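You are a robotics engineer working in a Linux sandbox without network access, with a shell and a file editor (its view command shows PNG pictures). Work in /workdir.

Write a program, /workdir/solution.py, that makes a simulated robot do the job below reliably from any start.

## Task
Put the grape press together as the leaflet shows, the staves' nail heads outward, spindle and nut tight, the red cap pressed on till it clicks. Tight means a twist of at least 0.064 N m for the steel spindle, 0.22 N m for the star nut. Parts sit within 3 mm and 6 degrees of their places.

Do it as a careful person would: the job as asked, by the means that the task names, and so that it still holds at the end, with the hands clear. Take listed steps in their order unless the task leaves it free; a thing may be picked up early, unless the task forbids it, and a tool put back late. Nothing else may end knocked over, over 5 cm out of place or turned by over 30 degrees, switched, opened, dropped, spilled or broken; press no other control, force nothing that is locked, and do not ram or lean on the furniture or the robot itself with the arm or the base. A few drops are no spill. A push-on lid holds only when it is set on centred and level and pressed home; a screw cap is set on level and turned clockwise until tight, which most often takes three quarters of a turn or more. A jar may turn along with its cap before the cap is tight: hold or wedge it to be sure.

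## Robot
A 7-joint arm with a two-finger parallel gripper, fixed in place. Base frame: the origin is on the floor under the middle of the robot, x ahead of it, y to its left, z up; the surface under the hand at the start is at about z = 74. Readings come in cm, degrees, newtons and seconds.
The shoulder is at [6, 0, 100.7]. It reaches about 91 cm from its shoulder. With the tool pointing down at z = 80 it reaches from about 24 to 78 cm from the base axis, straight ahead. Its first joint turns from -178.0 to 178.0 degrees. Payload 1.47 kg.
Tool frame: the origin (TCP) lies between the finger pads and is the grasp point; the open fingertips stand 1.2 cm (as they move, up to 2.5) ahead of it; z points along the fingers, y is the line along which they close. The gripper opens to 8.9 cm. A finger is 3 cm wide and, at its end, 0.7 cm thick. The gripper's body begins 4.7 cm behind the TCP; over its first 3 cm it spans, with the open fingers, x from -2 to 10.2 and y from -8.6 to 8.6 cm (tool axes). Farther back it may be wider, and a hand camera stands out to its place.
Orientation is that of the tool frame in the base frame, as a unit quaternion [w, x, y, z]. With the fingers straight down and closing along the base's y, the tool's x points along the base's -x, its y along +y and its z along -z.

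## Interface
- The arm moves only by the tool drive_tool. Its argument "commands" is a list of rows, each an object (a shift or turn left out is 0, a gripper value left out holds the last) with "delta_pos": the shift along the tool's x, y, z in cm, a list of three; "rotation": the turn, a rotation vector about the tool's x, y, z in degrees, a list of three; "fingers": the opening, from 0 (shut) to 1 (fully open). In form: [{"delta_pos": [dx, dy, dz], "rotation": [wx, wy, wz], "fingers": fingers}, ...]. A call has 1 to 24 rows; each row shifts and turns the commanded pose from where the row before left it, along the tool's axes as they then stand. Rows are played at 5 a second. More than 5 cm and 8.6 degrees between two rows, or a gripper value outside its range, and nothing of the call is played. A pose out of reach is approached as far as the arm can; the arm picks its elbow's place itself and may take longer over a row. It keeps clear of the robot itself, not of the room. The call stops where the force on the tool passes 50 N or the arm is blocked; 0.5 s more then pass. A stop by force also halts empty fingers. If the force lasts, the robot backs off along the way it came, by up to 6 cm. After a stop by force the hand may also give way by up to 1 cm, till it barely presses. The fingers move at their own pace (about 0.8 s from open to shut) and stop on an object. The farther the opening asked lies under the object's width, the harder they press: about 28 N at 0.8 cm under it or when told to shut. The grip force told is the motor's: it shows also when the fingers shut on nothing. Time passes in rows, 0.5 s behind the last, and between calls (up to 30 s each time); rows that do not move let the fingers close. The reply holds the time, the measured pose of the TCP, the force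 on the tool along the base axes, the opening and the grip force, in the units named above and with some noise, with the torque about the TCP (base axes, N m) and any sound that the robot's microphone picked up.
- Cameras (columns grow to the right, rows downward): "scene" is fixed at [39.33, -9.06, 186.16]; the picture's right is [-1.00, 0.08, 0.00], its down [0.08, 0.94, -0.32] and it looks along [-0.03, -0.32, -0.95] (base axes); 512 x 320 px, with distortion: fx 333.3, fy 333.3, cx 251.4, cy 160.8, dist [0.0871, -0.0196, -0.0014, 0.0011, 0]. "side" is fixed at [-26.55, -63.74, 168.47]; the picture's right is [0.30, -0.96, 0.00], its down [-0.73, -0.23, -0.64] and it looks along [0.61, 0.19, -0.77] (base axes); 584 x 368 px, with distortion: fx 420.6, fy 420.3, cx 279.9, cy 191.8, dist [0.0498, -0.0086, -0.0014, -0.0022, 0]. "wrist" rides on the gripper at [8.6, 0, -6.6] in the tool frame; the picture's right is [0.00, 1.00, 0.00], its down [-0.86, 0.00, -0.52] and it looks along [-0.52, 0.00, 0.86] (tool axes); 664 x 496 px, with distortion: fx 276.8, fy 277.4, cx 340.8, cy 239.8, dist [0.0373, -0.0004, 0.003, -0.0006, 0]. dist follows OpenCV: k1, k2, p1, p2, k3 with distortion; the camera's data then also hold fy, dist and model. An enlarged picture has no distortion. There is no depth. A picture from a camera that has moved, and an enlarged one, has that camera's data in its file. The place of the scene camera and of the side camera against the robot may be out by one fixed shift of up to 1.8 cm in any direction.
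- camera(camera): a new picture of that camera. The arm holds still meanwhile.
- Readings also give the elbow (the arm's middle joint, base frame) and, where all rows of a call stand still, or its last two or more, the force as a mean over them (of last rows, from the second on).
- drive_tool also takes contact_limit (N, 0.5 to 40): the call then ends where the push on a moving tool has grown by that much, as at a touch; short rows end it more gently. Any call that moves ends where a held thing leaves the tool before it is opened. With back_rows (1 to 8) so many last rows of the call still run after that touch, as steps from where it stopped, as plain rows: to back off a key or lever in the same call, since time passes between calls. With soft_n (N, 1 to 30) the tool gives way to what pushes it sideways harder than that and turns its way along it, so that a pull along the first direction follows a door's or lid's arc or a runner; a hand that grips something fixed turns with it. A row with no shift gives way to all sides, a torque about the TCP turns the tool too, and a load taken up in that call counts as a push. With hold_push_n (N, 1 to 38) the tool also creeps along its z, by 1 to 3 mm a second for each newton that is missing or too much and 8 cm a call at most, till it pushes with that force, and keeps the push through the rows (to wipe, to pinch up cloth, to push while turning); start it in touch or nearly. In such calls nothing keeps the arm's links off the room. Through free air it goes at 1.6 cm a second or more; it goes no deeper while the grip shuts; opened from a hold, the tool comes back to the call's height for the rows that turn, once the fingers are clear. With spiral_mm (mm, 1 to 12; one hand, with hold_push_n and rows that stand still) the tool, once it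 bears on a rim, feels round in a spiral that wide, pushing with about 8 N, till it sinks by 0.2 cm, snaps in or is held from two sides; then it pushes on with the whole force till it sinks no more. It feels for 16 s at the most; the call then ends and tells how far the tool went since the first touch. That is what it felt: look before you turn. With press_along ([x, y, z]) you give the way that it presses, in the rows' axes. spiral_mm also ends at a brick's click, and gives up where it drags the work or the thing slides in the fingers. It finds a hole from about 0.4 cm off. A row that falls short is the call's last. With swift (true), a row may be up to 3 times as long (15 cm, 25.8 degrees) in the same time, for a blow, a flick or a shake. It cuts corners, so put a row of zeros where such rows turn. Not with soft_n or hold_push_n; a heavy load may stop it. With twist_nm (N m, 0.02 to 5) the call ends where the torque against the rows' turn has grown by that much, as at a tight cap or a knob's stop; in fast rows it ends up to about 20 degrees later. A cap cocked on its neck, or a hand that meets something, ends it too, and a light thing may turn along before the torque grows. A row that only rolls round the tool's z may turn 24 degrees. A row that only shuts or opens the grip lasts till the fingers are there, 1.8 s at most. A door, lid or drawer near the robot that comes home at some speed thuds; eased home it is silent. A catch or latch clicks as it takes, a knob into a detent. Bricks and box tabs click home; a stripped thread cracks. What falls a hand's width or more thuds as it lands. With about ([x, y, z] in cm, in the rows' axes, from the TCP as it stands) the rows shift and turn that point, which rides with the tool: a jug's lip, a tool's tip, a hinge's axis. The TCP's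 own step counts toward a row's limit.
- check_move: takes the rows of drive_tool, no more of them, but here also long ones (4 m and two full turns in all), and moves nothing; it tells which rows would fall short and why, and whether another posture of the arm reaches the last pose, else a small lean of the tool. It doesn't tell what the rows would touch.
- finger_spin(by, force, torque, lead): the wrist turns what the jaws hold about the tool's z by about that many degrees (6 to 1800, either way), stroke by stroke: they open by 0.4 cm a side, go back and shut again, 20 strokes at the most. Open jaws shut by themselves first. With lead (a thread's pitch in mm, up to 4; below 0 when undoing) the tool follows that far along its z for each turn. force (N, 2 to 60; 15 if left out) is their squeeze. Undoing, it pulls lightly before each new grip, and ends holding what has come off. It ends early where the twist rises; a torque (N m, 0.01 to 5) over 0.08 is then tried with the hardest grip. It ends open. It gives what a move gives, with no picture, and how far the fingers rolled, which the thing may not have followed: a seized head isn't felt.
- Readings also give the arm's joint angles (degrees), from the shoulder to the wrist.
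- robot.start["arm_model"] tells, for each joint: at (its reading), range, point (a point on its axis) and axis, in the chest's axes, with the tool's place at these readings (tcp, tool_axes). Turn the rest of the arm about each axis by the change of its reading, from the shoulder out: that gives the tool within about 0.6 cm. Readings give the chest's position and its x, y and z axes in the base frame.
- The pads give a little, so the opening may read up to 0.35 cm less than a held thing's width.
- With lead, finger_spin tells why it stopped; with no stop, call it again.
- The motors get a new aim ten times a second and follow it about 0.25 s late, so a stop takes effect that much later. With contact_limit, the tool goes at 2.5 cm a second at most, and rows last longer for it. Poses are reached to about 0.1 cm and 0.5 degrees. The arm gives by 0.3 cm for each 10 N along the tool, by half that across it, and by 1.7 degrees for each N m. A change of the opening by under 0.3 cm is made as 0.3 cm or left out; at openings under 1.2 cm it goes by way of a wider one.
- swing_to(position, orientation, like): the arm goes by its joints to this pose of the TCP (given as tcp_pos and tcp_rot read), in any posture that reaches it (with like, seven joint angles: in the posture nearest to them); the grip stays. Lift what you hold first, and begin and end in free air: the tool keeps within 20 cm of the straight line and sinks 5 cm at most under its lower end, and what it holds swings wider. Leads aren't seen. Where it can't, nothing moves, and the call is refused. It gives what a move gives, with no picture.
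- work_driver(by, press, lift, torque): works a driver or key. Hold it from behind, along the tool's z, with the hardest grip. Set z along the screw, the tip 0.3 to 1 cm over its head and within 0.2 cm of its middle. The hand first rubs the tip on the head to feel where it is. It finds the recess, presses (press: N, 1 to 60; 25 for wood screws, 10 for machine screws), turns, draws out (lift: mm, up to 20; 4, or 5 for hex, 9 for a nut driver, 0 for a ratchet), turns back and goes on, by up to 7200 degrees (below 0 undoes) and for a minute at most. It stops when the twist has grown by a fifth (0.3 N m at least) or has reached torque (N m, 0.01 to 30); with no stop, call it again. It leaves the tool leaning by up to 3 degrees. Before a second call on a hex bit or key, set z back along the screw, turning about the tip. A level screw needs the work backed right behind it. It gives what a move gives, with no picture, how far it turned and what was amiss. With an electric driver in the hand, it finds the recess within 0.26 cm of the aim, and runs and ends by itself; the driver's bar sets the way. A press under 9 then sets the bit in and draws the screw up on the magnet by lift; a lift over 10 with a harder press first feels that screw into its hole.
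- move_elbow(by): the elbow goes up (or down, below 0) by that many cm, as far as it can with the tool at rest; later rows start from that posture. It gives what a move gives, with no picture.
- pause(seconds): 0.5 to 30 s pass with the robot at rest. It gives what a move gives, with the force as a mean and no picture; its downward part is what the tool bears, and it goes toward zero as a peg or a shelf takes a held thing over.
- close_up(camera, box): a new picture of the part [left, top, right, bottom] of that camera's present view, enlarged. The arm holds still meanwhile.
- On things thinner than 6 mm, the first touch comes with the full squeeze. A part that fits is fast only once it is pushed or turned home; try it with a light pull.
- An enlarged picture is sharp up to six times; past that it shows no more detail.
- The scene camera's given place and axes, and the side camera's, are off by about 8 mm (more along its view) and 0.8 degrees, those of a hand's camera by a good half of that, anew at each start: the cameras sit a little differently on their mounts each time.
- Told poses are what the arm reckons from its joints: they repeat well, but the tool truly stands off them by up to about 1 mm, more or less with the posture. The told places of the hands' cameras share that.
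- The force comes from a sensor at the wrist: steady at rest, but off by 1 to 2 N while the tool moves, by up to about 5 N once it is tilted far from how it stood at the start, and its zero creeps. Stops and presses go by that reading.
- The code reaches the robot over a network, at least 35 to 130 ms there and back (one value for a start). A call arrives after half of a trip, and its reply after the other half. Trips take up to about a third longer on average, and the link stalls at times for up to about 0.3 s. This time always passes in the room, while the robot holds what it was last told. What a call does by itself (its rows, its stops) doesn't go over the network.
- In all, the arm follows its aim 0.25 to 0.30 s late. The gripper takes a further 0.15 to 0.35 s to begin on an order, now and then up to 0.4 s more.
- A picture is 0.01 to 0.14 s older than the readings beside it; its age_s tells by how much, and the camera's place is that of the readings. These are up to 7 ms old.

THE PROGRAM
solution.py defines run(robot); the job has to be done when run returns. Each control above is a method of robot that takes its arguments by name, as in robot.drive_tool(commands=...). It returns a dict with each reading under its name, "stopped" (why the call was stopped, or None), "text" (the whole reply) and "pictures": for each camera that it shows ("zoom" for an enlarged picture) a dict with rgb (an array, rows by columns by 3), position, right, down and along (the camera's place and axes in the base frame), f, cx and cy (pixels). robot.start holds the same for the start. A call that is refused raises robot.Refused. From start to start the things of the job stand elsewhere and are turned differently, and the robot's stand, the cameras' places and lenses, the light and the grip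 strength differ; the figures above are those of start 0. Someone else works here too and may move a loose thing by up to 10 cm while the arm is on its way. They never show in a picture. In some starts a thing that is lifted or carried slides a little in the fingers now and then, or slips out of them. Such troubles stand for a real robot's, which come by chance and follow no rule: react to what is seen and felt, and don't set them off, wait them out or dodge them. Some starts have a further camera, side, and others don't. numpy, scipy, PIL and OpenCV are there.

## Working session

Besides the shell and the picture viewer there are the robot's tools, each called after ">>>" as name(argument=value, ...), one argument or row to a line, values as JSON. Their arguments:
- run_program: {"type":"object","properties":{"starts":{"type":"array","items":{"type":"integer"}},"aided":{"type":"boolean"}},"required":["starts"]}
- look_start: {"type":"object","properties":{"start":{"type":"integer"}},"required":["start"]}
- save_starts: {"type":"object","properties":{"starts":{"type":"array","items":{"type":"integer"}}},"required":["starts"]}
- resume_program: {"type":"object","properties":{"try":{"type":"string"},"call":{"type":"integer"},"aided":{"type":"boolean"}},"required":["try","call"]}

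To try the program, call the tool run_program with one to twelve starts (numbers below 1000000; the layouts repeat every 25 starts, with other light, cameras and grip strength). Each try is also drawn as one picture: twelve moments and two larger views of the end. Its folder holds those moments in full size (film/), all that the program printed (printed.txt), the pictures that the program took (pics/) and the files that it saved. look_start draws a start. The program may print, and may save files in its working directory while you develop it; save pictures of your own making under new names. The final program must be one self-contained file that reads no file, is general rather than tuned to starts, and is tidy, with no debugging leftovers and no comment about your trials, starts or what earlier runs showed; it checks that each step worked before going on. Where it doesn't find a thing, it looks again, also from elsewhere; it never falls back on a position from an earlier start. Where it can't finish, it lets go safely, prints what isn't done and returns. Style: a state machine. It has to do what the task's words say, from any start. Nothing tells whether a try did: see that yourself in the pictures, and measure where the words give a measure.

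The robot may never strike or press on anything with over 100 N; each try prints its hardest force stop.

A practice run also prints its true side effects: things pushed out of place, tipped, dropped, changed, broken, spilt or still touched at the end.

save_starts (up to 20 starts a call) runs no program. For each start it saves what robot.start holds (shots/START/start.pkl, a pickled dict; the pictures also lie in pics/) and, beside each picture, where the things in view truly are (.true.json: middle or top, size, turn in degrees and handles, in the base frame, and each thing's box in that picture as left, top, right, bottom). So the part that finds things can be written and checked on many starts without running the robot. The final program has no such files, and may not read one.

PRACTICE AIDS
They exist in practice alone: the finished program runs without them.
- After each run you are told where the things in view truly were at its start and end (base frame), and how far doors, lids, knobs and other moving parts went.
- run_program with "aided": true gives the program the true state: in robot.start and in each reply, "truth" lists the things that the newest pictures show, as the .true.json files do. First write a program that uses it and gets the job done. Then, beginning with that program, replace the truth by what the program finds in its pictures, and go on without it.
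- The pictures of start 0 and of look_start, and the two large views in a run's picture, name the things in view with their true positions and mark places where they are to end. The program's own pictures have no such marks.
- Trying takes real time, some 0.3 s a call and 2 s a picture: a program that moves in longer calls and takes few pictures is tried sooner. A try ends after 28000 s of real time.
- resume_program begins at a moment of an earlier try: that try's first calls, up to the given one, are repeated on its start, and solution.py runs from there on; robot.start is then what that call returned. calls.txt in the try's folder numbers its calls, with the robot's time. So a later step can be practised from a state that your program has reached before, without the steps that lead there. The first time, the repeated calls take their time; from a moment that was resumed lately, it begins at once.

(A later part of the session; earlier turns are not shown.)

```bash
cd /workdir/dev; cat p5_arm.py p7_eyes.py
```

```text
# ---------------------------------------------------------------- the arm

FULL_OPENING = 8.9
STRAIGHT_WRIST = 23  # from this outward lean on, a sideways lean would swing the wrist round


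class Trouble(Exception):
    """A step did not go as planned."""


class Dropped(Trouble):
    """The thing in the hand has left it."""


def wrist_angle(span):
    """The angle, in radians, between the forearm and the line to the shoulder, when that line is so long."""
    return np.arccos(np.clip((span ** 2 + 35.1 ** 2 - 29.8 ** 2) / (2 * span * 35.1), -1, 1))


class Chain:
    """The arm's joints: where they put the tool, and which angles reach a pose."""

    def __init__(self, start):
        model = start["arm_model"]
        chest = pose(start["chest position"], np.array(start["chest axes"]).T)
        self.zero, self.range = np.array(model["at"]), np.array(model["range"])
        self.points = apply(chest, model["point"])
        self.axes = unit(np.array(model["axis"]) @ chest[:3, :3].T)
        self.tool = chest @ pose(model["tcp"], Rotation.from_matrix(np.array(model["tool_axes"]).T).as_matrix())
        self.shoulder = self.points[0]

    def forward(self, Q):
        """Tool poses, joint places and joint axes for rows of joint angles."""
        T, step = np.tile(np.eye(4), (2, len(Q), 1, 1))
        places, axes = [], []
        for point, axis, angle in zip(self.points, self.axes, np.radians(Q - self.zero).T):
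            places.append(T[:, :3, :3] @ point + T[:, :3, 3])
            axes.append(T[:, :3, :3] @ axis)
            step[:, :3, :3] = Rotation.from_rotvec(angle[:, None] * axis).as_matrix()
            step[:, :3, 3] = point - step[:, :3, :3] @ point
            T = T @ step
        return T @ self.tool, np.stack(places, 1), np.stack(axes, 1)

    def polar(self, T):
        """Bearing, distance, height, outward lean, sideways lean and roll of tool poses."""
        d = T[..., :2, 3] - self.shoulder[:2]
        c, s = np.moveaxis(unit(d), -1, 0)[..., None]
        out, side, up = c * T[..., 0, :3] + s * T[..., 1, :3], c * T[..., 1, :3] - s * T[..., 0, :3], T[..., 2, :3]
        lean = unit(np.stack([out[..., 2], side[..., 2]], -1)) * np.degrees(np.arccos(np.clip(-up[..., 2:], -1, 1)))
        roll = np.degrees(np.arctan2(side[..., 0] + out[..., 1], side[..., 1] - out[..., 0]))
        return np.stack([np.degrees(np.arctan2(d[..., 1], d[..., 0])), np.linalg.norm(d, axis=-1), T[..., 2, 3],
                         lean[..., 0], lean[..., 1], wrap(roll + 180)], -1)

    def from_polar(self, bearing, distance, height, outward=0.0, sideways=0.0, roll=0.0):
        return (flat(*self.shoulder[:2], height, bearing) @ shift(distance)
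                @ turn(sideways, -outward) @ DOWN @ turn(z=roll - 180))

    def distance(self, T):
        return np.linalg.norm(T[..., :2, 3] - self.shoulder[:2], axis=-1)

    def wrist(self, T):
        """Where the forearm ends, from the shoulder, when the arm stretches least."""
        z = T[..., :3, 2]
        W = T[..., :3, 3] - 24.67 * z - self.shoulder
        return W - 7.6 * unit(W - (W * z).sum(-1, keepdims=True) * z)

    def spare(self, T):
        """How much reach is left at tool poses."""
        span = np.linalg.norm(self.wrist(T), axis=-1)
        return np.minimum(64.5 - span, span - 20)

    def bend(self, T):
        """About how far the wrist is bent down from straight at tool poses, with the elbow up."""
        W = self.wrist(T)
        span = np.linalg.norm(W, axis=-1)
        slope = np.degrees(np.arccos(-W[..., 2] / span) - wrist_angle(span))
        return slope - 11 - self.polar(T)[..., 3]

    def forearm(self, T):
        """A frame at the forearm's end, its z towards the raised elbow, and the forearm's box in it."""
        z = T[:3, 2]
        neck = T[:3, 3] - 24.67 * z - self.shoulder
        side = unit(np.cross((0, 0, 1), neck))
        offset = under = unit(np.cross(side, z))
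        for _ in range(2):
            W = neck + 7.6 * offset
            up = unit(Rotation.from_rotvec(side * wrist_angle(np.linalg.norm(W))).apply(-W))
            across = up - (up @ z) * z
            offset = unit(across * np.sign(across @ under) + 0.1 * under)
        side = unit(np.cross(up, np.cross(side, up)))
        return pose(W + self.shoulder, np.c_[np.cross(side, up), side, up]), np.array([(-6, 6, -7, 7, -5, 30)])

    def solve(self, goals):
        """Joint angles for tool poses, elbow up, and whether each is reached with room to spare."""
        goals = np.array(goals)
        Q = np.array([(p[0], p[1] - 40, 0, 200 - 1.8 * p[1], 0, 60 - p[3], p[5]) for p in map(self.polar, goals)])
        Q[:, 3] = np.maximum(Q[:, 3], 65)
        for _ in range(40):
            T, places, axes = self.forward(Q)
            turned = Rotation.from_matrix(goals[:, :3, :3] @ T[:, :3, :3].transpose(0, 2, 1)).as_rotvec()
            error = np.c_[(goals[:, :3, 3] - T[:, :3, 3]) / 30, turned][..., None]
            Jt = np.concatenate([np.cross(axes, T[:, None, :3, 3] - places) / 30, axes], 2)
            J = Jt.transpose(0, 2, 1)
            Ji = Jt @ np.linalg.inv(J @ Jt + 2e-4 * np.eye(6))
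            ease = -np.radians(Q * (0, 0, 0.3, 0, 0.1, 0, 0))[..., None]
            step = (Ji @ (error - J @ ease) + ease)[..., 0]
            Q += np.degrees(step) * np.minimum(1, 0.35 / np.maximum(np.abs(step).max(1, keepdims=True), 1e-9))
            Q[:, 3] = np.maximum(Q[:, 3], 27)
        within = ((Q > self.range[:, 0] + 8) & (Q < self.range[:, 1] - 8)).all(1)
        return Q, within & (np.linalg.norm(error[..., 0], axis=1) < 0.004)


class Arm:
    """The robot's controls, with the commanded pose (aim), the last readings and the load, as (kind, pose in the hand).

    `excess` is how much higher the readings put the tool than it truly stands.
    """

    def __init__(self, robot):
        self.robot, self.chain, self.mount = robot, Chain(robot.start), MOUNT
        self.heard, self.load, self.excess = [], None, 0.0
        self.read(robot.start)
        self.aim = self.tool

    def read(self, reply):
        self.reply = reply
        self.tool = shift(z=-self.excess) @ pose(reply["tcp_pos"], Rotation.from_quat(np.roll(reply["tcp_rot"], -1)).as_matrix())
        self.force = np.array(reply.get("mean force", reply["ft_force"]), float)
        self.twist, self.width, self.joints = reply["moment"][2], reply["gripper_width"], np.array(reply["joint angles"])
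        if reply.get("heard"):
            self.heard.append(str(reply["heard"]))
        stopped = reply.get("stopped")
        if self.load and stopped and "left the tool" in stopped:
            self.load, self.aim = None, self.tool
            raise Dropped("it slipped out of the fingers")
        return stopped

    def heard_click(self):
        return any("snap" in sound or "click" in sound for sound in self.heard)

    def follow(self, poses, **options):
        """Plays one row for each pose. Returns why the robot stopped early, or None."""
        for first in range(0, len(poses), 24):
            part = [self.aim] + list(poses[first:first + 24])
            steps = [inv(a) @ b for a, b in zip(part, part[1:])]
            rows = [{"delta_pos": s[:3, 3].tolist(), "rotation": rotvec(s).tolist()} for s in steps]
            stopped = self.read(self.robot.drive_tool(commands=rows, **options))
            miss = inv(part[-1]) @ self.tool
            free = not stopped and "hold_push_n" not in options and np.linalg.norm(self.force) < 15
            if free and (np.linalg.norm(miss[:3, 3]) > 2.5 or np.linalg.norm(rotvec(miss)) > 12):
                self.aim = self.tool
                raise Trouble("the arm fell short of its aim")
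            self.aim = self.tool if stopped or "hold_push_n" in options else part[-1]
            if stopped:
                return stopped
        return None

    def line(self, *goals, step=4.5, angle=8.0, **options):
        """Straight moves through the goals, in rows of at most `step` cm and `angle` degrees."""
        poses = [self.aim]
        for goal in goals:
            start = poses[-1]
            way, spin = goal[:3, 3] - start[:3, 3], rotvec(inv(start) @ goal)
            n = int(np.ceil(max(np.linalg.norm(way) / step, np.linalg.norm(spin) / angle, 1e-6)))
            poses += [shift(*(way * k / n)) @ start @ turn(*(spin * k / n)) for k in range(1, n + 1)]
        return self.follow(poses[1:], **options)

    def roll(self, by, angle=22.5, sink=0.0, **options):
        n = int(np.ceil(abs(by) / angle))
        return self.follow([self.aim @ flat(0, 0, sink * k / n, by * k / n) for k in range(1, n + 1)], **options)

    def rest(self, rows=2, **options):
        return self.follow([self.aim] * rows, **options)

    def back_off(self):
        """Goes a little straight up, as far as the reach allows."""
        self.line(shift(z=np.clip(2 * self.chain.spare(self.tool), 0, 3)) @ self.tool, step=1.0)

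    def fingers(self, width):
        self.read(self.robot.drive_tool(commands=[{"fingers": float(np.clip(width / FULL_OPENING, 0, 1))}]))

    def raise_elbow(self):
        if abs(self.joints[2]) > 25:
            self.read(self.robot.move_elbow(by=20))

    def twisted(self):
        """Whether the elbow or the wrist has swung round into a posture that is not planned for."""
        return abs(self.joints[2]) > 70 or abs(self.joints[4]) > 115

    def untwist(self):
        """Takes up the usual posture again, high over the table, where shoulder and wrist are straight and turn freely."""
        high = self.chain.from_polar(self.chain.polar(self.aim)[0], 62, TABLE + 37, 53)
        rows = int((high[2, 3] - self.aim[2, 3]) / 4)
        if rows > 0:
            self.read(self.robot.drive_tool(commands=[{"delta_pos": (4 * self.aim[2, :3]).tolist()}] * rows))
            self.aim = self.tool
        try:
            self.swing(high, self.joints)
        except self.robot.Refused:
            self.line(high)
        self.swing(high, self.chain.solve([high])[0][0])

    def swing(self, goal, like):
        quaternion = np.roll(Rotation.from_matrix(goal[:3, :3]).as_quat(), 1)
        self.read(self.robot.swing_to(position=goal[:3, 3].tolist(), orientation=quaternion.tolist(), like=like.tolist()))
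        self.aim = self.tool

    def settle(self):
        """Lets the arm come to rest in free air, and counts further moves from where it really is."""
        self.rest(1)
        self.aim = self.tool

    def picture(self):
        self.settle()
        return View(self.robot.camera(camera="wrist")["pictures"]["wrist"], self.tool[:3, 3], self.mount, self.width)




# ---------------------------------------------------------------- keeping the world in step with the pictures

ROUND_FAR = ((0, 55), (-28, 55), (28, 55))
ROUND_NEAR = ((22, 40), (-22, 40))
ROUND_WIDE = ((-55, 50), (55, 50))


class Eyes:
    """Moves the wrist camera about, and finds and follows things in its pictures."""

    def __init__(self, arm, world):
        self.arm, self.world, self.tone = arm, world, None

    def travel(self, goal):
        """Goes to a tool pose over everything that is in the way."""
        arm = self.arm
        for again in (False, True):
            stopped = arm.line(*self.world.route(arm.aim, goal, arm.width, arm.load))
            if stopped:
                raise Trouble(f"the arm did not get through ({stopped})")
            arm.raise_elbow()
            if again or not arm.twisted():
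                break
            arm.untwist()

    def look(self):
        return classify(self.arm.picture(), self.tone)

    def overview(self, bearing, stops):
        """Pictures of the table from high up, at bearings and distances round the shoulder."""
        views = []
        for aside, distance in stops:
            self.travel(self.arm.chain.from_polar(bearing + aside, distance, TABLE + 38, 31))
            views.append(self.arm.picture())
        if self.tone is None:
            self.tone = table_tone(views)
        return [classify(view, self.tone) for view in views]

    def inspect(self, point, rolls=(-75, 75), away=13.0):
        """Pictures of a place from several sides."""
        views = []
        for roll in sorted(rolls, key=lambda r: abs(r - self.arm.joints[6])):
            self.travel(self.world.vantage(point, roll, self.arm.width, away))
            views.append(self.look())
        return views

    def covers(self, kind, T, *skip):
        load = self.arm.load
        return self.world.covers(kind, T, *skip) + ([(load[0].mesh, self.arm.tool @ load[1])] if load else [])

    def shape(self, thing):
        """The kind to search for: the rack is known by the staves that stand in it."""
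        if thing is self.world.rack:
            return rack_kind(SLOTS if thing.local is None else [stave.local for stave in self.world.riders(thing)])
        return thing.kind

    def seeds(self, thing, search, near=None):
        """Places on the table where the pictures show a thing's colour and no known thing accounts for it."""
        kind = search.kind
        return [p for p in search.seeds(TABLE + min(apply(kind.rests[0], kind.centre)[2], 4))
                if self.world.on_table(p) > 0.5 and (near is None or np.linalg.norm((p - near)[:2]) < 14)
                and all(np.linalg.norm((p - q)[:2]) > 3 for q in thing.barren)]

    def searcher(self, thing, views):
        others = self.world.known(thing, *self.world.riders(thing))
        return Search(self.shape(thing), views, [(other.kind, other.pose) for other in others])

    def search(self, thing, views, ways=1, near=None):
        """The pose that the pictures bear out best, among the first ways in which the thing can lie, or None."""
        world, search = self.world, self.searcher(thing, views)
        kind, best = search.kind, (0.75, None)
        found = [f for p in self.seeds(thing, search, near)[:6] for f in search.around(
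            (p[0], p[1], world.level(p) if thing in world.parts else TABLE), kind.rests[:ways], 0.7 * kind.radius + 1)]
        for score, T in sorted(found, key=lambda f: -f[0])[:2 + len(kind.rests[:ways])]:
            shown = [view for view, _ in search.best_views(apply(T, kind.centre))]
            covers = self.covers(kind, T, thing, *world.riders(thing))
            T, share = fit_pose(kind.mesh, T, shown, (1, 1, 0.05, 0.1, 0.1, 5), WIDE, covers)
            if score > 0.2 and score + share > best[0]:
                best = score + share, search.spun(T)
        return best[1]

    def make_out(self, thing, search, places):
        """The pose of a part that may lie at any slant near one of the places; None if no pose is borne out."""
        kind, world, random = thing.kind, self.world, np.random.default_rng(0)
        fellows = [other.middle for other in world.known(thing) if other.kind is kind]

        def rate(T, bonus=0.0, sigma=(0.6, 0.6, 0.5, 10, 10, 10)):
            views = [view for view, _ in search.best_views(apply(T, kind.centre))]
            covers = self.covers(kind, T, thing)
            T, share = fit_pose(kind.mesh, T, views, sigma, (0.9, 0.7) + WIDE + FINE[-1:], covers)
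            middle = apply(T, kind.centre)
            barred = world.on_table(middle) < 0.5 or any(np.linalg.norm(middle - p) < 1 for p in fellows)
            sunk = max(world.sunk(apply(T, kind.mesh.V)) - 0.2, 0)
            colour = search.match([T], 0)[0][0]
            marks = nail_score(kind, T, views, covers) + thread_score(kind, T, views, covers)
            return share + 0.4 * colour + 0.15 * marks + bonus - barred - 0.4 * sunk, T

        rated = [] if thing.local is None else [rate(thing.pose, 0.12 if thing.base else 0.0)]
        for p in places:
            for floor in {world.level(p + (x, y, 0)) for x, y in product((-3, 0, 3), repeat=2)}:
                rated += [rate(T) for _, T in search.around((p[0], p[1], floor), kind.rests, 3.0)[:6]]
            rated += [rate(T) for T in search.anyhow(p, 4.5, world.points(thing), 24)]
        middle = shift(*kind.bounds.reshape(3, 2).mean(1))
        for size in (1.0, 1.0, 0.6, 0.4):
            for T in leaders(kind, rated, 3):
                jolts = [nudge(size * random.normal(0, (0.5, 0.5, 0.5, 14, 14, 14))) for _ in range(5)]
                rated += [rate(T @ middle @ J @ inv(middle)) for J in jolts + [turn(x=180), turn(y=180), turn(z=180)]]
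        for T in leaders(kind, rated, 3) + [T for _, T in rated[:1]]:
            resting = search.spun(kind.settled(T, world.level(apply(T, kind.centre))))
            rated += [rate(shift(*aside) @ resting, 0.06, (0.6, 0.6, 0.03, 0.2, 0.2, 10)) for aside in [(0, 0), *circle(0.35, 4)]]
        merit, T = max(rated, key=lambda f: f[0], default=(0, None))
        return T if merit > 0.85 else None

    def refit(self, thing, views, sigma, reaches, T=None, frame=None):
        """A thing's pose after fitting it to the pictures, and whether they really show it there."""
        T, kind = thing.pose if T is None else T, thing.kind
        covers = self.covers(kind, T, thing)
        T, share = fit_pose(kind.mesh, T, views, sigma, reaches, covers, frame)
        colour = max(colour_share(kind, T, view, covers) for view in views)
        return T, share if colour > 0.25 or share > 0.7 else 0.0

    def follow(self, base, views, sigma=(0.5, 0.5, 0.03, 0.05, 0.05, 2)):
        """Refits the pan, the rack or the stand with what stands firmly in it. False if it is not there."""
        riders = [thing for thing in self.world.riders(base) if base is not self.world.pan or thing.kind is SPINDLE]
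        mesh = base.kind.mesh.joined([(thing.kind.mesh, thing.local) for thing in riders])
        covers = self.covers(base.kind, base.pose, base, *riders)
        for reaches in (FINE, WIDE + FINE[-1:]):
            T, share = fit_pose(mesh, base.pose, views, sigma, reaches, covers, base.pose)
            if share > (0.62 if reaches is FINE else 0.45):
                base.put(flat(*T[:2, 3], TABLE, yaw_of(T)))
                return True
        return False

    def refresh(self, views, place, *skip):
        """Notes where loose parts near a place have gone, if the pictures show them elsewhere."""
        for thing in self.world.known(*skip):
            if thing in self.world.parts and thing.base is None and np.linalg.norm((thing.middle - place)[:2]) < 22:
                if self.refit(thing, views, (0.3, 0.3, 0.03, 0.2, 0.2, 3), WIDE)[1] < 0.45:
                    T = self.search(thing, views, None, thing.middle)
                    if T is not None:
                        thing.put(T)
                        thing.doubtful = True

    def held(self, view, in_doubt):
        """Where the load is in the hand, allowing for a slide or a swing between the pads; None if it is not seen."""
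        kind, start = self.arm.load[0], view.tool @ self.arm.load[1]
        pads = view.tool @ shift(z=tip(self.arm.width) - 0.6)
        T, share = fit_pose(kind.mesh, start, [view], (0.25, 0.03, 0.1, 0.7, 3, 0.7), FINE, frame=pads)
        if share < (0.55 if in_doubt else 0.35):
            down, best = -pads[2, :3] * (1, 0, 1), share
            for slide, swing in product(np.arange(0, 2.5, 0.45), (0, -10, 10, -22, 22, -35, 35)):
                frame = pads @ turn(y=swing)
                U, other = fit_pose(kind.mesh, frame @ shift(*slide * down) @ inv(pads) @ start, [view],
                                    (0.4, 0.03, 0.3, 1, 6, 1), WIDE + FINE[-1:], frame=frame)
                x, y, z = apply(inv(pads) @ U, kind.dots).T
                gripped = np.abs(y[(np.abs(x) < 1.4) & (z < 0.1)]).max(initial=0) > self.arm.width / 2 - 0.1
                merit = other - 0.12 - 0.1 * np.linalg.norm((inv(pads) @ U @ inv(start) @ pads)[:3, 3]) - 0.002 * abs(swing)
                if gripped and merit > best:
                    T, share, best = U, other, merit
        return inv(view.tool) @ T if share > 0.25 else None
```

```bash
cd /workdir/dev; cat p6_world.py; cat ../tmp/dryA.txt | tail -1
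```

```text
# ---------------------------------------------------------------- what stands where, and room to move

class Thing:
    """One thing on the table. Its pose is None while it is unknown or in the hand, and doubtful if it may lie otherwise.

    `hint` is where it was lost, `barren` lists the places where a close look did not show it, `failures` counts
    the steps that went wrong with it, and `makeshifts` lists where it was dragged, or gripped askew, and by what shift.
    """

    def __init__(self, kind):
        self.kind, self.base, self.local, self.doubtful = kind, None, None, kind is SPOUT
        self.hint, self.barren, self.failures, self.makeshifts = None, [], 0, []

    @property
    def pose(self):
        return self.local if self.base is None else self.base.pose @ self.local

    @property
    def middle(self):
        return apply(self.pose, self.kind.centre)

    def put(self, T, base=None):
        """Sets the pose. With a base, the thing follows when that is found elsewhere."""
        self.base, self.local = base, T if base is None else inv(base.pose) @ T

    def lose(self, place):
        """Notes that the thing is not at a place, but likely near it."""
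        self.put(None)
        self.hint, self.barren = place, self.barren + [place]


def summits(P, cell=0.3):
    """The highest of the points over each cell of the table."""
    P = P[np.argsort(-P[:, 2])]
    return P[np.unique(np.round(P[:, :2] / cell) @ (10000, 1), return_index=True)[1]]


def corners(boxes):
    B = boxes.reshape(-1, 3, 2)
    return np.concatenate([B[:, (0, 1, 2), (i, j, k)] for i in (0, 1) for j in (0, 1) for k in (0, 1)])


def rise(T, boxes, P, margin):
    """How far boxes in the frame T must go straight up to stand a margin clear above the points."""
    C = apply(T, corners(boxes))
    low, high = C.min(0) - 1.8 * margin, C.max(0) + 1.8 * margin
    P = P[(P > low).all(1) & (P[:, :2] < high[:2]).all(1)]
    Q, down = apply(inv(T), P), np.where(np.abs(T[2, :3]) < 1e-6, 1e-6, -T[2, :3])
    ends = np.sort((boxes.reshape(-1, 3, 2) + (-margin, margin)) / down[:, None], 2)
    Q = (Q / down).astype(np.float32)
    most = 0.0
    for enter, leave in ends.transpose(0, 2, 1):
        last = (leave - Q).min(1)
        most = last[last > (enter - Q).max(1)].max(initial=most)
    return float(most)


def holds_any(T, boxes, P, margin=0.0):
    """Whether any of the points lie in, or within a margin of, boxes in the frame T."""
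    C = apply(T, corners(boxes))
    Q = apply(inv(T), P[((P > C.min(0) - 2 * margin) & (P < C.max(0) + 2 * margin)).all(1)])[:, None]
    return ((Q > boxes[:, ::2] - margin) & (Q < boxes[:, 1::2] + margin)).all(2).any()


def arch(z):
    """The lowest concave curve over the values."""
    z, i = np.array(z, float), 0
    while i < len(z) - 1:
        j = i + 1 + int(((z[i + 1:] - z[i]) / np.arange(1, len(z) - i)).argmax())
        z[i:j + 1], i = np.linspace(z[i], z[j], j - i + 1), j
    return z


class World:
    """The things as last seen, the free room between them, and the tool poses at which a grip has failed (snags)."""

    def __init__(self, chain):
        self.chain, self.outline, self.snags = chain, None, []
        self.pan, self.leaflet, self.rack, self.stand = Thing(PAN), Thing(LEAFLET), Thing(RACK), Thing(STAND)
        self.parts = [Thing(kind) for kind in (SPINDLE, GRID, BOARD, BOARD, HOOP, CUP, PLATE, NUT, CAP, SPOUT, *[STAVE] * 10)]

    def known(self, *skip):
        return [thing for thing in (self.pan, self.leaflet, self.rack, self.stand, *self.parts)
                if thing.local is not None and thing not in skip]

    def riders(self, base):
        return [thing for thing in self.parts if thing.base is base]

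    def dots(self, *skip):
        return np.vstack([np.zeros((1, 3))] + [apply(thing.pose, thing.kind.dots) for thing in self.known(*skip)])

    def points(self, *skip):
        return summits(self.dots(*skip))

    def covers(self, kind, T, *skip):
        """The meshes, with their poses, that may hide some of a thing at a pose."""
        return [(other.kind.mesh, other.pose) for other in self.known(self.leaflet, *skip)
                if np.linalg.norm(other.middle - apply(T, kind.centre)) < other.kind.radius + kind.radius + 8]

    def on_table(self, p):
        """How far inside the table's edge a place is."""
        return cv2.pointPolygonTest(self.outline, (float(p[0]), float(p[1])), True)

    def level(self, p):
        """The height of the flat surface at a place."""
        if self.rack.local is not None:
            x, y, _ = apply(inv(self.rack.pose), p)
            if abs(x) < 5.5 and -17 < y < 12:
                return TABLE + 2.05
        if self.pan.local is not None:
            x, y, _ = apply(inv(self.pan.pose), p)
            if -9.9 < x < 19.7 and abs(y) < 9.8:
                return TABLE + (8.6 if np.hypot(x, y) < 9 else 1.0)
        return TABLE

    def sunk(self, P):
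        """How deep points lie in the table, the rack or the pan's board."""
        depth = TABLE - P[:, 2].min()
        for base, (x0, x1, y0, y1) in ((self.rack, (-5.5, 5.5, -17, 12)), (self.pan, (-9.9, 19.7, -9.8, 9.8))):
            x, y, z = apply(inv(base.pose), P).T
            depth = max(depth, np.min([x - x0, x1 - x, y - y0, y1 - y, 0.9 - z], 0).max())
        return depth

    def lift(self, T, width, P, load=None, floor=TABLE, sag=0.0, margin=1.2):
        """How far the tool must go up for the arm and its load, hanging lower by `sag`, to clear the points and the floor."""
        frames = [(T, hand_boxes(width)), self.chain.forearm(T)]
        if load:
            frames.append((shift(z=-sag) @ T @ load[1], load[0].bounds))
        return max(max(rise(F, boxes, P, margin), floor + margin - apply(F, corners(boxes))[:, 2].min())
                   for F, boxes in frames)

    def route(self, start, goal, width, load=None):
        """Tool poses up from the start, round the shoulder over everything and down to the goal."""
        chain, P = self.chain, self.points()
        a, b = chain.polar(start), chain.polar(goal)
        b[0] = a[0] + wrap(b[0] - a[0])
        pace = np.array([1 / 4.2 * np.radians(max(a[1], b[1])), 1 / 4.2, 1 / 4.2, 1 / 7.8, 1 / 7.8, 1 / 7.8])
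        far, best = np.linalg.norm(start[:2, 3] - goal[:2, 3]) > 12, (-1.3, None)
        straightens = abs(a[5] - b[5]) > 100 and min(chain.bend(start), chain.bend(goal)) < 5
        for pull, lean in ((0, 0), (4, 0), (0, 15), (8, 0), (4, 15), (0, 30), (14, 0), (10, 20), (20, 10)):
            t = np.linspace(0, 1, int(2.5 * np.linalg.norm((b - a) * pace) + pull + lean / 2) + 2)
            Q = a + np.outer(t, b - a) + np.outer(np.minimum(1, 4 * np.minimum(t, 1 - t)), (0, -pull, 0, lean, 0, 0))
            if max(a[3], b[3]) > STRAIGHT_WRIST and (max(abs(a[4]), abs(b[4])) > 13 or straightens):
                Q[:, 3:5] = np.transpose([np.interp(t, (0, 0.5, 1), (a[k], via, b[k])) for k, via in ((3, 12), (4, 0))])
                Q[:, 5] = np.interp(t, (0.25, 0.75), (a[5], b[5]))
            Q[:, 2] += [self.lift(chain.from_polar(*q), width, P, load, TABLE + 7 * (far and 0.2 < u < 0.8), 1.6 * (far and u < 0.9))
                        for q, u in zip(Q, t)]
            Q[1:-1, 2] = ndimage.maximum_filter1d(Q[:, 2], 3)[1:-1]
            Q[:, 2] = arch(Q[:, 2])
            steps = np.diff(Q, axis=0) * pace
            way = np.r_[0, np.cumsum(np.maximum(np.linalg.norm(steps[:, :3], axis=1), np.linalg.norm(steps[:, [0, 3, 4, 5]], axis=1)))]
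            marks = np.linspace(0, way[-1], int(way[-1]) + 2)
            poses = [chain.from_polar(*q) for q in np.stack([np.interp(marks, way, column) for column in Q.T], 1)]
            spare = chain.spare(np.array(poses[1:-1] + [goal])).min()
            if spare > best[0] + 0.05:
                best = spare, poses
            if spare > -0.1:
                break
        poses = best[1]
        if poses is None:
            raise Trouble("there is no free way for the arm")
        up, down = poses[0][2, 3] - start[2, 3] > 0.2, poses[-1][2, 3] - goal[2, 3] > 0.2
        return poses[:1] * 2 * int(up) + poses[1:] + [poses[-1], goal] * int(down)

    def vantage(self, point, roll, width, away=11.0):
        """A tool pose with about this roll from which the camera sees a point from near by."""
        P, bearing = self.points(), self.chain.polar(shift(*point) @ DOWN)[0]
        for lean in range(0, 61, 10):
            T = self.chain.from_polar(bearing, 50, 0, lean, 0, roll * (1 - lean / 80))
            T = shift(*(point - apply(T, (1.5, 0, away)))) @ T
            T = shift(z=self.lift(T, width, P)) @ T
            if self.chain.spare(T) > 1.5:
                return T
        raise Trouble("a place is out of the camera's reach")

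    def hover(self, T, width):
        """A tool pose a little back from a grip, leaning outward if need be, from which the camera sees the thing."""
        P, pivot = self.points(), flat(*T[:3, 3], self.chain.polar(T)[0])
        for lean in (0, 8, 16, -8, 24, -16, 32, -24, 40, -32):
            H = shift(z=1.5) @ pivot @ turn(y=-lean) @ inv(pivot) @ T @ shift(z=-5)
            H = shift(z=self.lift(H, width, P)) @ H
            if self.chain.spare(H) > 0.5:
                return H
        raise Trouble("a place is out of the camera's reach")

    def free_spots(self, thing, rest, near, avoid=()):
        """Poses on the bare table, in easy reach, where a thing could be set down in a resting pose."""
        grid = plane_grid(self.chain.shoulder, 160, 2.0, TABLE)
        taken = np.ones(grid.shape[:2], np.uint8)
        cv2.fillConvexPoly(taken, np.int32((self.outline[:, 0] - grid[0, 0, :2]) * 2), 0)
        cells = np.int32(np.round((np.vstack([self.points(thing), *avoid]) - grid[0, 0])[:, :2] * 2).clip(0, 320))
        taken[cells[:, 1], cells[:, 0]] = 1
        room = ndimage.distance_transform_edt(1 - taken) / 2
        places = grid[::4, ::4].reshape(-1, 3)
        distance = np.linalg.norm(places[:, :2] - self.chain.shoulder[:2], axis=1)
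        places = places[(distance > 36) & (distance < 65) & (room[::4, ::4].ravel() > 1)]
        spins, foot = [turn(z=a) for a in range(0, 360, 30)], summits(apply(rest, thing.kind.dots), 0.8)
        feet = np.array([apply(S, foot)[:, :2] for S in spins])
        cells = np.int32(np.round((places[:, None, None, :2] + feet - grid[0, 0, :2]) * 2).clip(0, 320))
        gap = room[cells[..., 1], cells[..., 0]].min(2)
        cost = np.linalg.norm(places - near, axis=1) / 8 - np.minimum(gap.mean(1), 6) + 99 * (gap.max(1) < 1.5)
        chosen = []
        for k in np.argsort(cost)[:np.count_nonzero(cost < 50)]:
            if len(chosen) < 3 and all(np.linalg.norm(places[k] - places[j]) > 7 for j in chosen):
                chosen.append(k)
        return [[shift(*places[k]) @ S @ rest for S, g in zip(spins, gap[k]) if g >= 1.5] for k in chosen]


# ---------------------------------------------------------------- choosing a grip

class Station:
    """Equally good poses of a thing at which the hand is to take it or let it go, with one of the grips.

    The hand may let go up to `drop` above them, is best rolled by about `roll` and leans by `lean` at most.
    """

    def __init__(self, world, thing, poses, grips, drop=0.0, roll=0.0, lean=70.0):
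        self.world, self.kind, self.poses, self.grips, self.drop = world, thing.kind, poses, grips, drop
        self.points, self.ways = world.points(thing), {}
        self.points[self.points[:, 2] < TABLE + 2.1, 2] -= 0.16  # the fingers may come as near to a board as to the table
        self.tools = np.array(poses)[None] @ np.array([G for G, _, _ in grips])[:, None]
        _, _, _, outward, sideways, rolls = np.moveaxis(world.chain.polar(self.tools), -1, 0)
        slant = np.abs(self.tools[..., 2, 1])
        last_joint = np.abs(rolls - sideways * (1 + np.minimum(outward, 20) / 40))
        self.bounds = (np.abs(rolls - roll) / 250 + np.maximum(last_joint - 145, 0) / 20 + np.abs(sideways) / 50
                       + np.maximum(-outward / 30, outward / 150) + 2 * slant)
        for snag in world.snags:
            self.bounds += 2 * (np.abs((self.tools - snag) * (3, 3, 3, 1)).max((2, 3)) < 1.2)
        hands = {width: corners(hand_boxes(width)) for width in {width for _, width, _ in grips}}
        lowest = np.array([(T[:, 2, :3] @ hands[width].T).min(1) + T[:, 2, 3] for T, (_, width, _) in zip(self.tools, grips)])
        span = np.linalg.norm(world.chain.wrist(self.tools), axis=-1)
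        askew = np.abs(sideways) > np.maximum(world.chain.bend(self.tools), 13)
        cramped = (outward > STRAIGHT_WRIST) & (askew | (span < 28 + 6 * (outward > 42)))
        self.bounds[(lowest < TABLE + 0.1) | (np.maximum(np.abs(rolls), last_joint) > 165) | (np.abs(sideways) > 55) | (outward < -50) | cramped
                    | (self.tools[..., 2, 2] > -np.cos(np.radians(lean))) | (slant > 0.65)
                    | (world.chain.spare(self.tools) < 0.3)] = np.inf

    def best(self, g):
        """The best way to use grip g here, as (cost, tool pose, the thing's pose, opening), or None."""
        if g not in self.ways:
            self.ways[g] = self.try_grip(g)
        return self.ways[g]

    def try_grip(self, g):
        G, width, _ = self.grips[g]
        world, best, fits = self.world, None, {}
        if holds_any(G, np.vstack([hand_boxes(width + 0.25), hand_boxes(width + 1.2)]), self.kind.dots):
            return None
        for k in np.argsort(self.bounds[g]):
            cost, T = self.bounds[g, k], self.tools[g, k]
            if cost == np.inf or best and cost > best[0] - 0.15:
                break
            for opening, extra in ((min(width + 1.6, 8.8), 0.0), (min(width + 0.8, 8.8), 0.2), (min(width + 2.6, 8.8), 0.5)):
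                boxes, attitude = np.vstack([hand_boxes(opening), hand_boxes(width)[:4]]), (opening, *T[2, :3].round(2))
                if attitude not in fits:
                    fits[attitude] = rise(T, hand_boxes(opening - 0.5), apply(self.poses[k], self.kind.dots), 0.0) == 0
                if best and cost + extra > best[0] or not fits[attitude] or apply(T, corners(boxes))[:, 2].min() < TABLE + 0.1:
                    continue
                above = rise(T, boxes, self.points, 0.25)
                F, forearm = world.chain.forearm(T)
                if above > self.drop + 0.01 or rise(F, forearm, self.points, 0.5) or apply(F, corners(forearm))[:, 2].min() < TABLE:
                    continue
                lift = world.lift(T, opening, self.points, None if self.kind is PAN else (self.kind, inv(G)))
                spare = world.chain.spare(shift(z=lift) @ T)
                tight = rise(T, boxes, self.points, 0.8) > above + 0.7
                total = cost + extra + 0.5 * above + 0.6 * tight + 0.25 * max(2.5 - spare, 0)
                if spare > 0.1 and (best is None or total < best[0]):
                    best = total, T, self.poses[k], opening
        return best


class Plan:
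    """A grip with the tool's poses and openings for taking a thing and for letting it go."""

    def __init__(self, grip, loose, take, leave):
        self.cost = grip[2] + take[0] + leave[0]
        self.grip, self.width, _ = grip
        _, self.take, self.source, self.opening = take
        _, self.leave, self.target, self.release = leave
        self.loose, self.least = loose, 0.35 if loose else self.width - 0.55


def choose_grip(source, target):
    """The easiest grip that works at both stations, or None."""
    grips = source.grips
    bounds = np.array([cost for _, _, cost in grips]) + source.bounds.min(1) + target.bounds.min(1)
    found, stations = [], sorted((target, source), key=lambda station: -len(station.ways))
    for g in np.argsort(bounds):
        if bounds[g] == np.inf or len(found) >= 12 or found and bounds[g] > min(plan.cost for plan in found) - 0.2:
            break
        if all(station.best(g) for station in stations):
            found.append(Plan(grips[g], grips is not source.kind.grips, source.best(g), target.best(g)))
    for plan in sorted(found, key=lambda plan: plan.cost):
        if source.world.chain.solve([plan.take, plan.leave])[1].all():
            return plan
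    return None


def presses(world, thing):
    """Ways to set the shut fingertips on a thing's top, as grips of no width."""
    tops = summits(apply(thing.pose, thing.kind.dots))
    around_each = KDTree(tops).query_ball_point(tops, 0.7, return_length=True)
    tops = summits(tops[around_each >= 0.7 * np.percentile(around_each, 90)], 1.2)
    bearing, found = world.chain.polar(shift(*thing.middle) @ DOWN)[0], []
    for outward, sideways, roll in product((0, 20, -20, 40, -40, 58), (0, 20, -20, 40, -40, 54, -54), range(-135, 136, 45)):
        T = world.chain.from_polar(bearing, 50, 0, outward, sideways, roll)
        C = apply(T, corners(hand_boxes(0)[:2]))
        lowest = C[C[:, 2] < C[:, 2].min() + 0.05].mean(0)
        found += [(inv(thing.pose) @ shift(*p - lowest) @ T, 0.0, np.linalg.norm((p - thing.middle)[:2]) / 2) for p in tops]
    return found


def ways_out(world, thing, obstacles):
    """Straight shifts that nothing hinders and that have not been tried, those that bring a thing farthest into the open first."""
    own, solid, tops = apply(thing.pose, thing.kind.dots), KDTree(obstacles), summits(obstacles, 0.8)
    needed, outline, ways = np.minimum(tops[:, 2] - TABLE + 2, 11), summits(own, 1.5), []

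    def touching(way):
        return np.count_nonzero(solid.query(own + way, distance_upper_bound=0.3)[0] < 0.3)

    most = touching(0) + 3
    tried = [unit(way) for place, way in thing.makeshifts if np.linalg.norm(place - thing.middle) < 1.5]
    for direction in np.c_[circle(1, 24), np.zeros(24)]:
        if any(direction @ old > 0.75 for old in tried):
            continue
        for length in np.arange(0.5, 16.5, 0.5):
            way = length * direction
            if touching(way) > most or world.on_table(thing.middle + way) < min(world.on_table(thing.middle), 6):
                break
            if length % 2 == 0:
                crowded = (needed - np.linalg.norm(((outline + way)[:, None] - tops)[..., :2], axis=2)).max(1).clip(0).mean()
                remote = max(abs(world.chain.distance(shift(*thing.middle + way)) - 52) - 6, 0)
                ways.append((crowded + remote / 3 + length / 15, way))
    return [way for _, way in sorted(ways, key=lambda f: f[0])]


def choose_drag(world, thing):
    """How the shut fingertips can draw a thing into the open, as (tool pose on it, shift), or None."""
    own, near, hand = apply(thing.pose, thing.kind.dots), world.dots(thing), hand_boxes(0)
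    near = near[(np.linalg.norm((near - thing.middle)[:, :2], axis=1) < 45) & (near[:, 2] > own[:, 2].min() + 0.3)]
    tops, station = summits(near), Station(world, thing, [thing.pose], presses(world, thing))

    def free(T):
        return not holds_any(T, hand, near, 0.3) and world.chain.spare(T) > 0.3

    def leaves(T):
        back = shift(z=0.8) @ T @ shift(z=-5)
        return not rise(back, hand, tops, 0.3) and not rise(*world.chain.forearm(T), tops, 4.0)

    costs = station.bounds[:, 0] + [cost for _, _, cost in station.grips]
    tools = station.tools[np.argsort(costs)[:np.count_nonzero(costs < np.inf)], 0]
    tools = list(islice((T for T in tools if leaves(T) and free(T) and rise(T, hand, own, 0.0) < 0.4), 12))
    for way, T in product(ways_out(world, thing, near), tools):
        if leaves(shift(*way) @ T) and all(free(shift(*u * way) @ T) for u in np.linspace(1, 0, int(np.linalg.norm(way)), False)):
            return T, way
    return None
4 53.1 spin grid(w2.2 36,-6|36,3)[12s] 5st stav stav stav stav(w0.8 11,28|-12,28) stav(w0.8 13,27|9,29) hoop boar boar plat nut cap cup spou>22(w2.5 5,-5|7,-1)[11s] spou(w2.5 -23,2|0,0) 37
```

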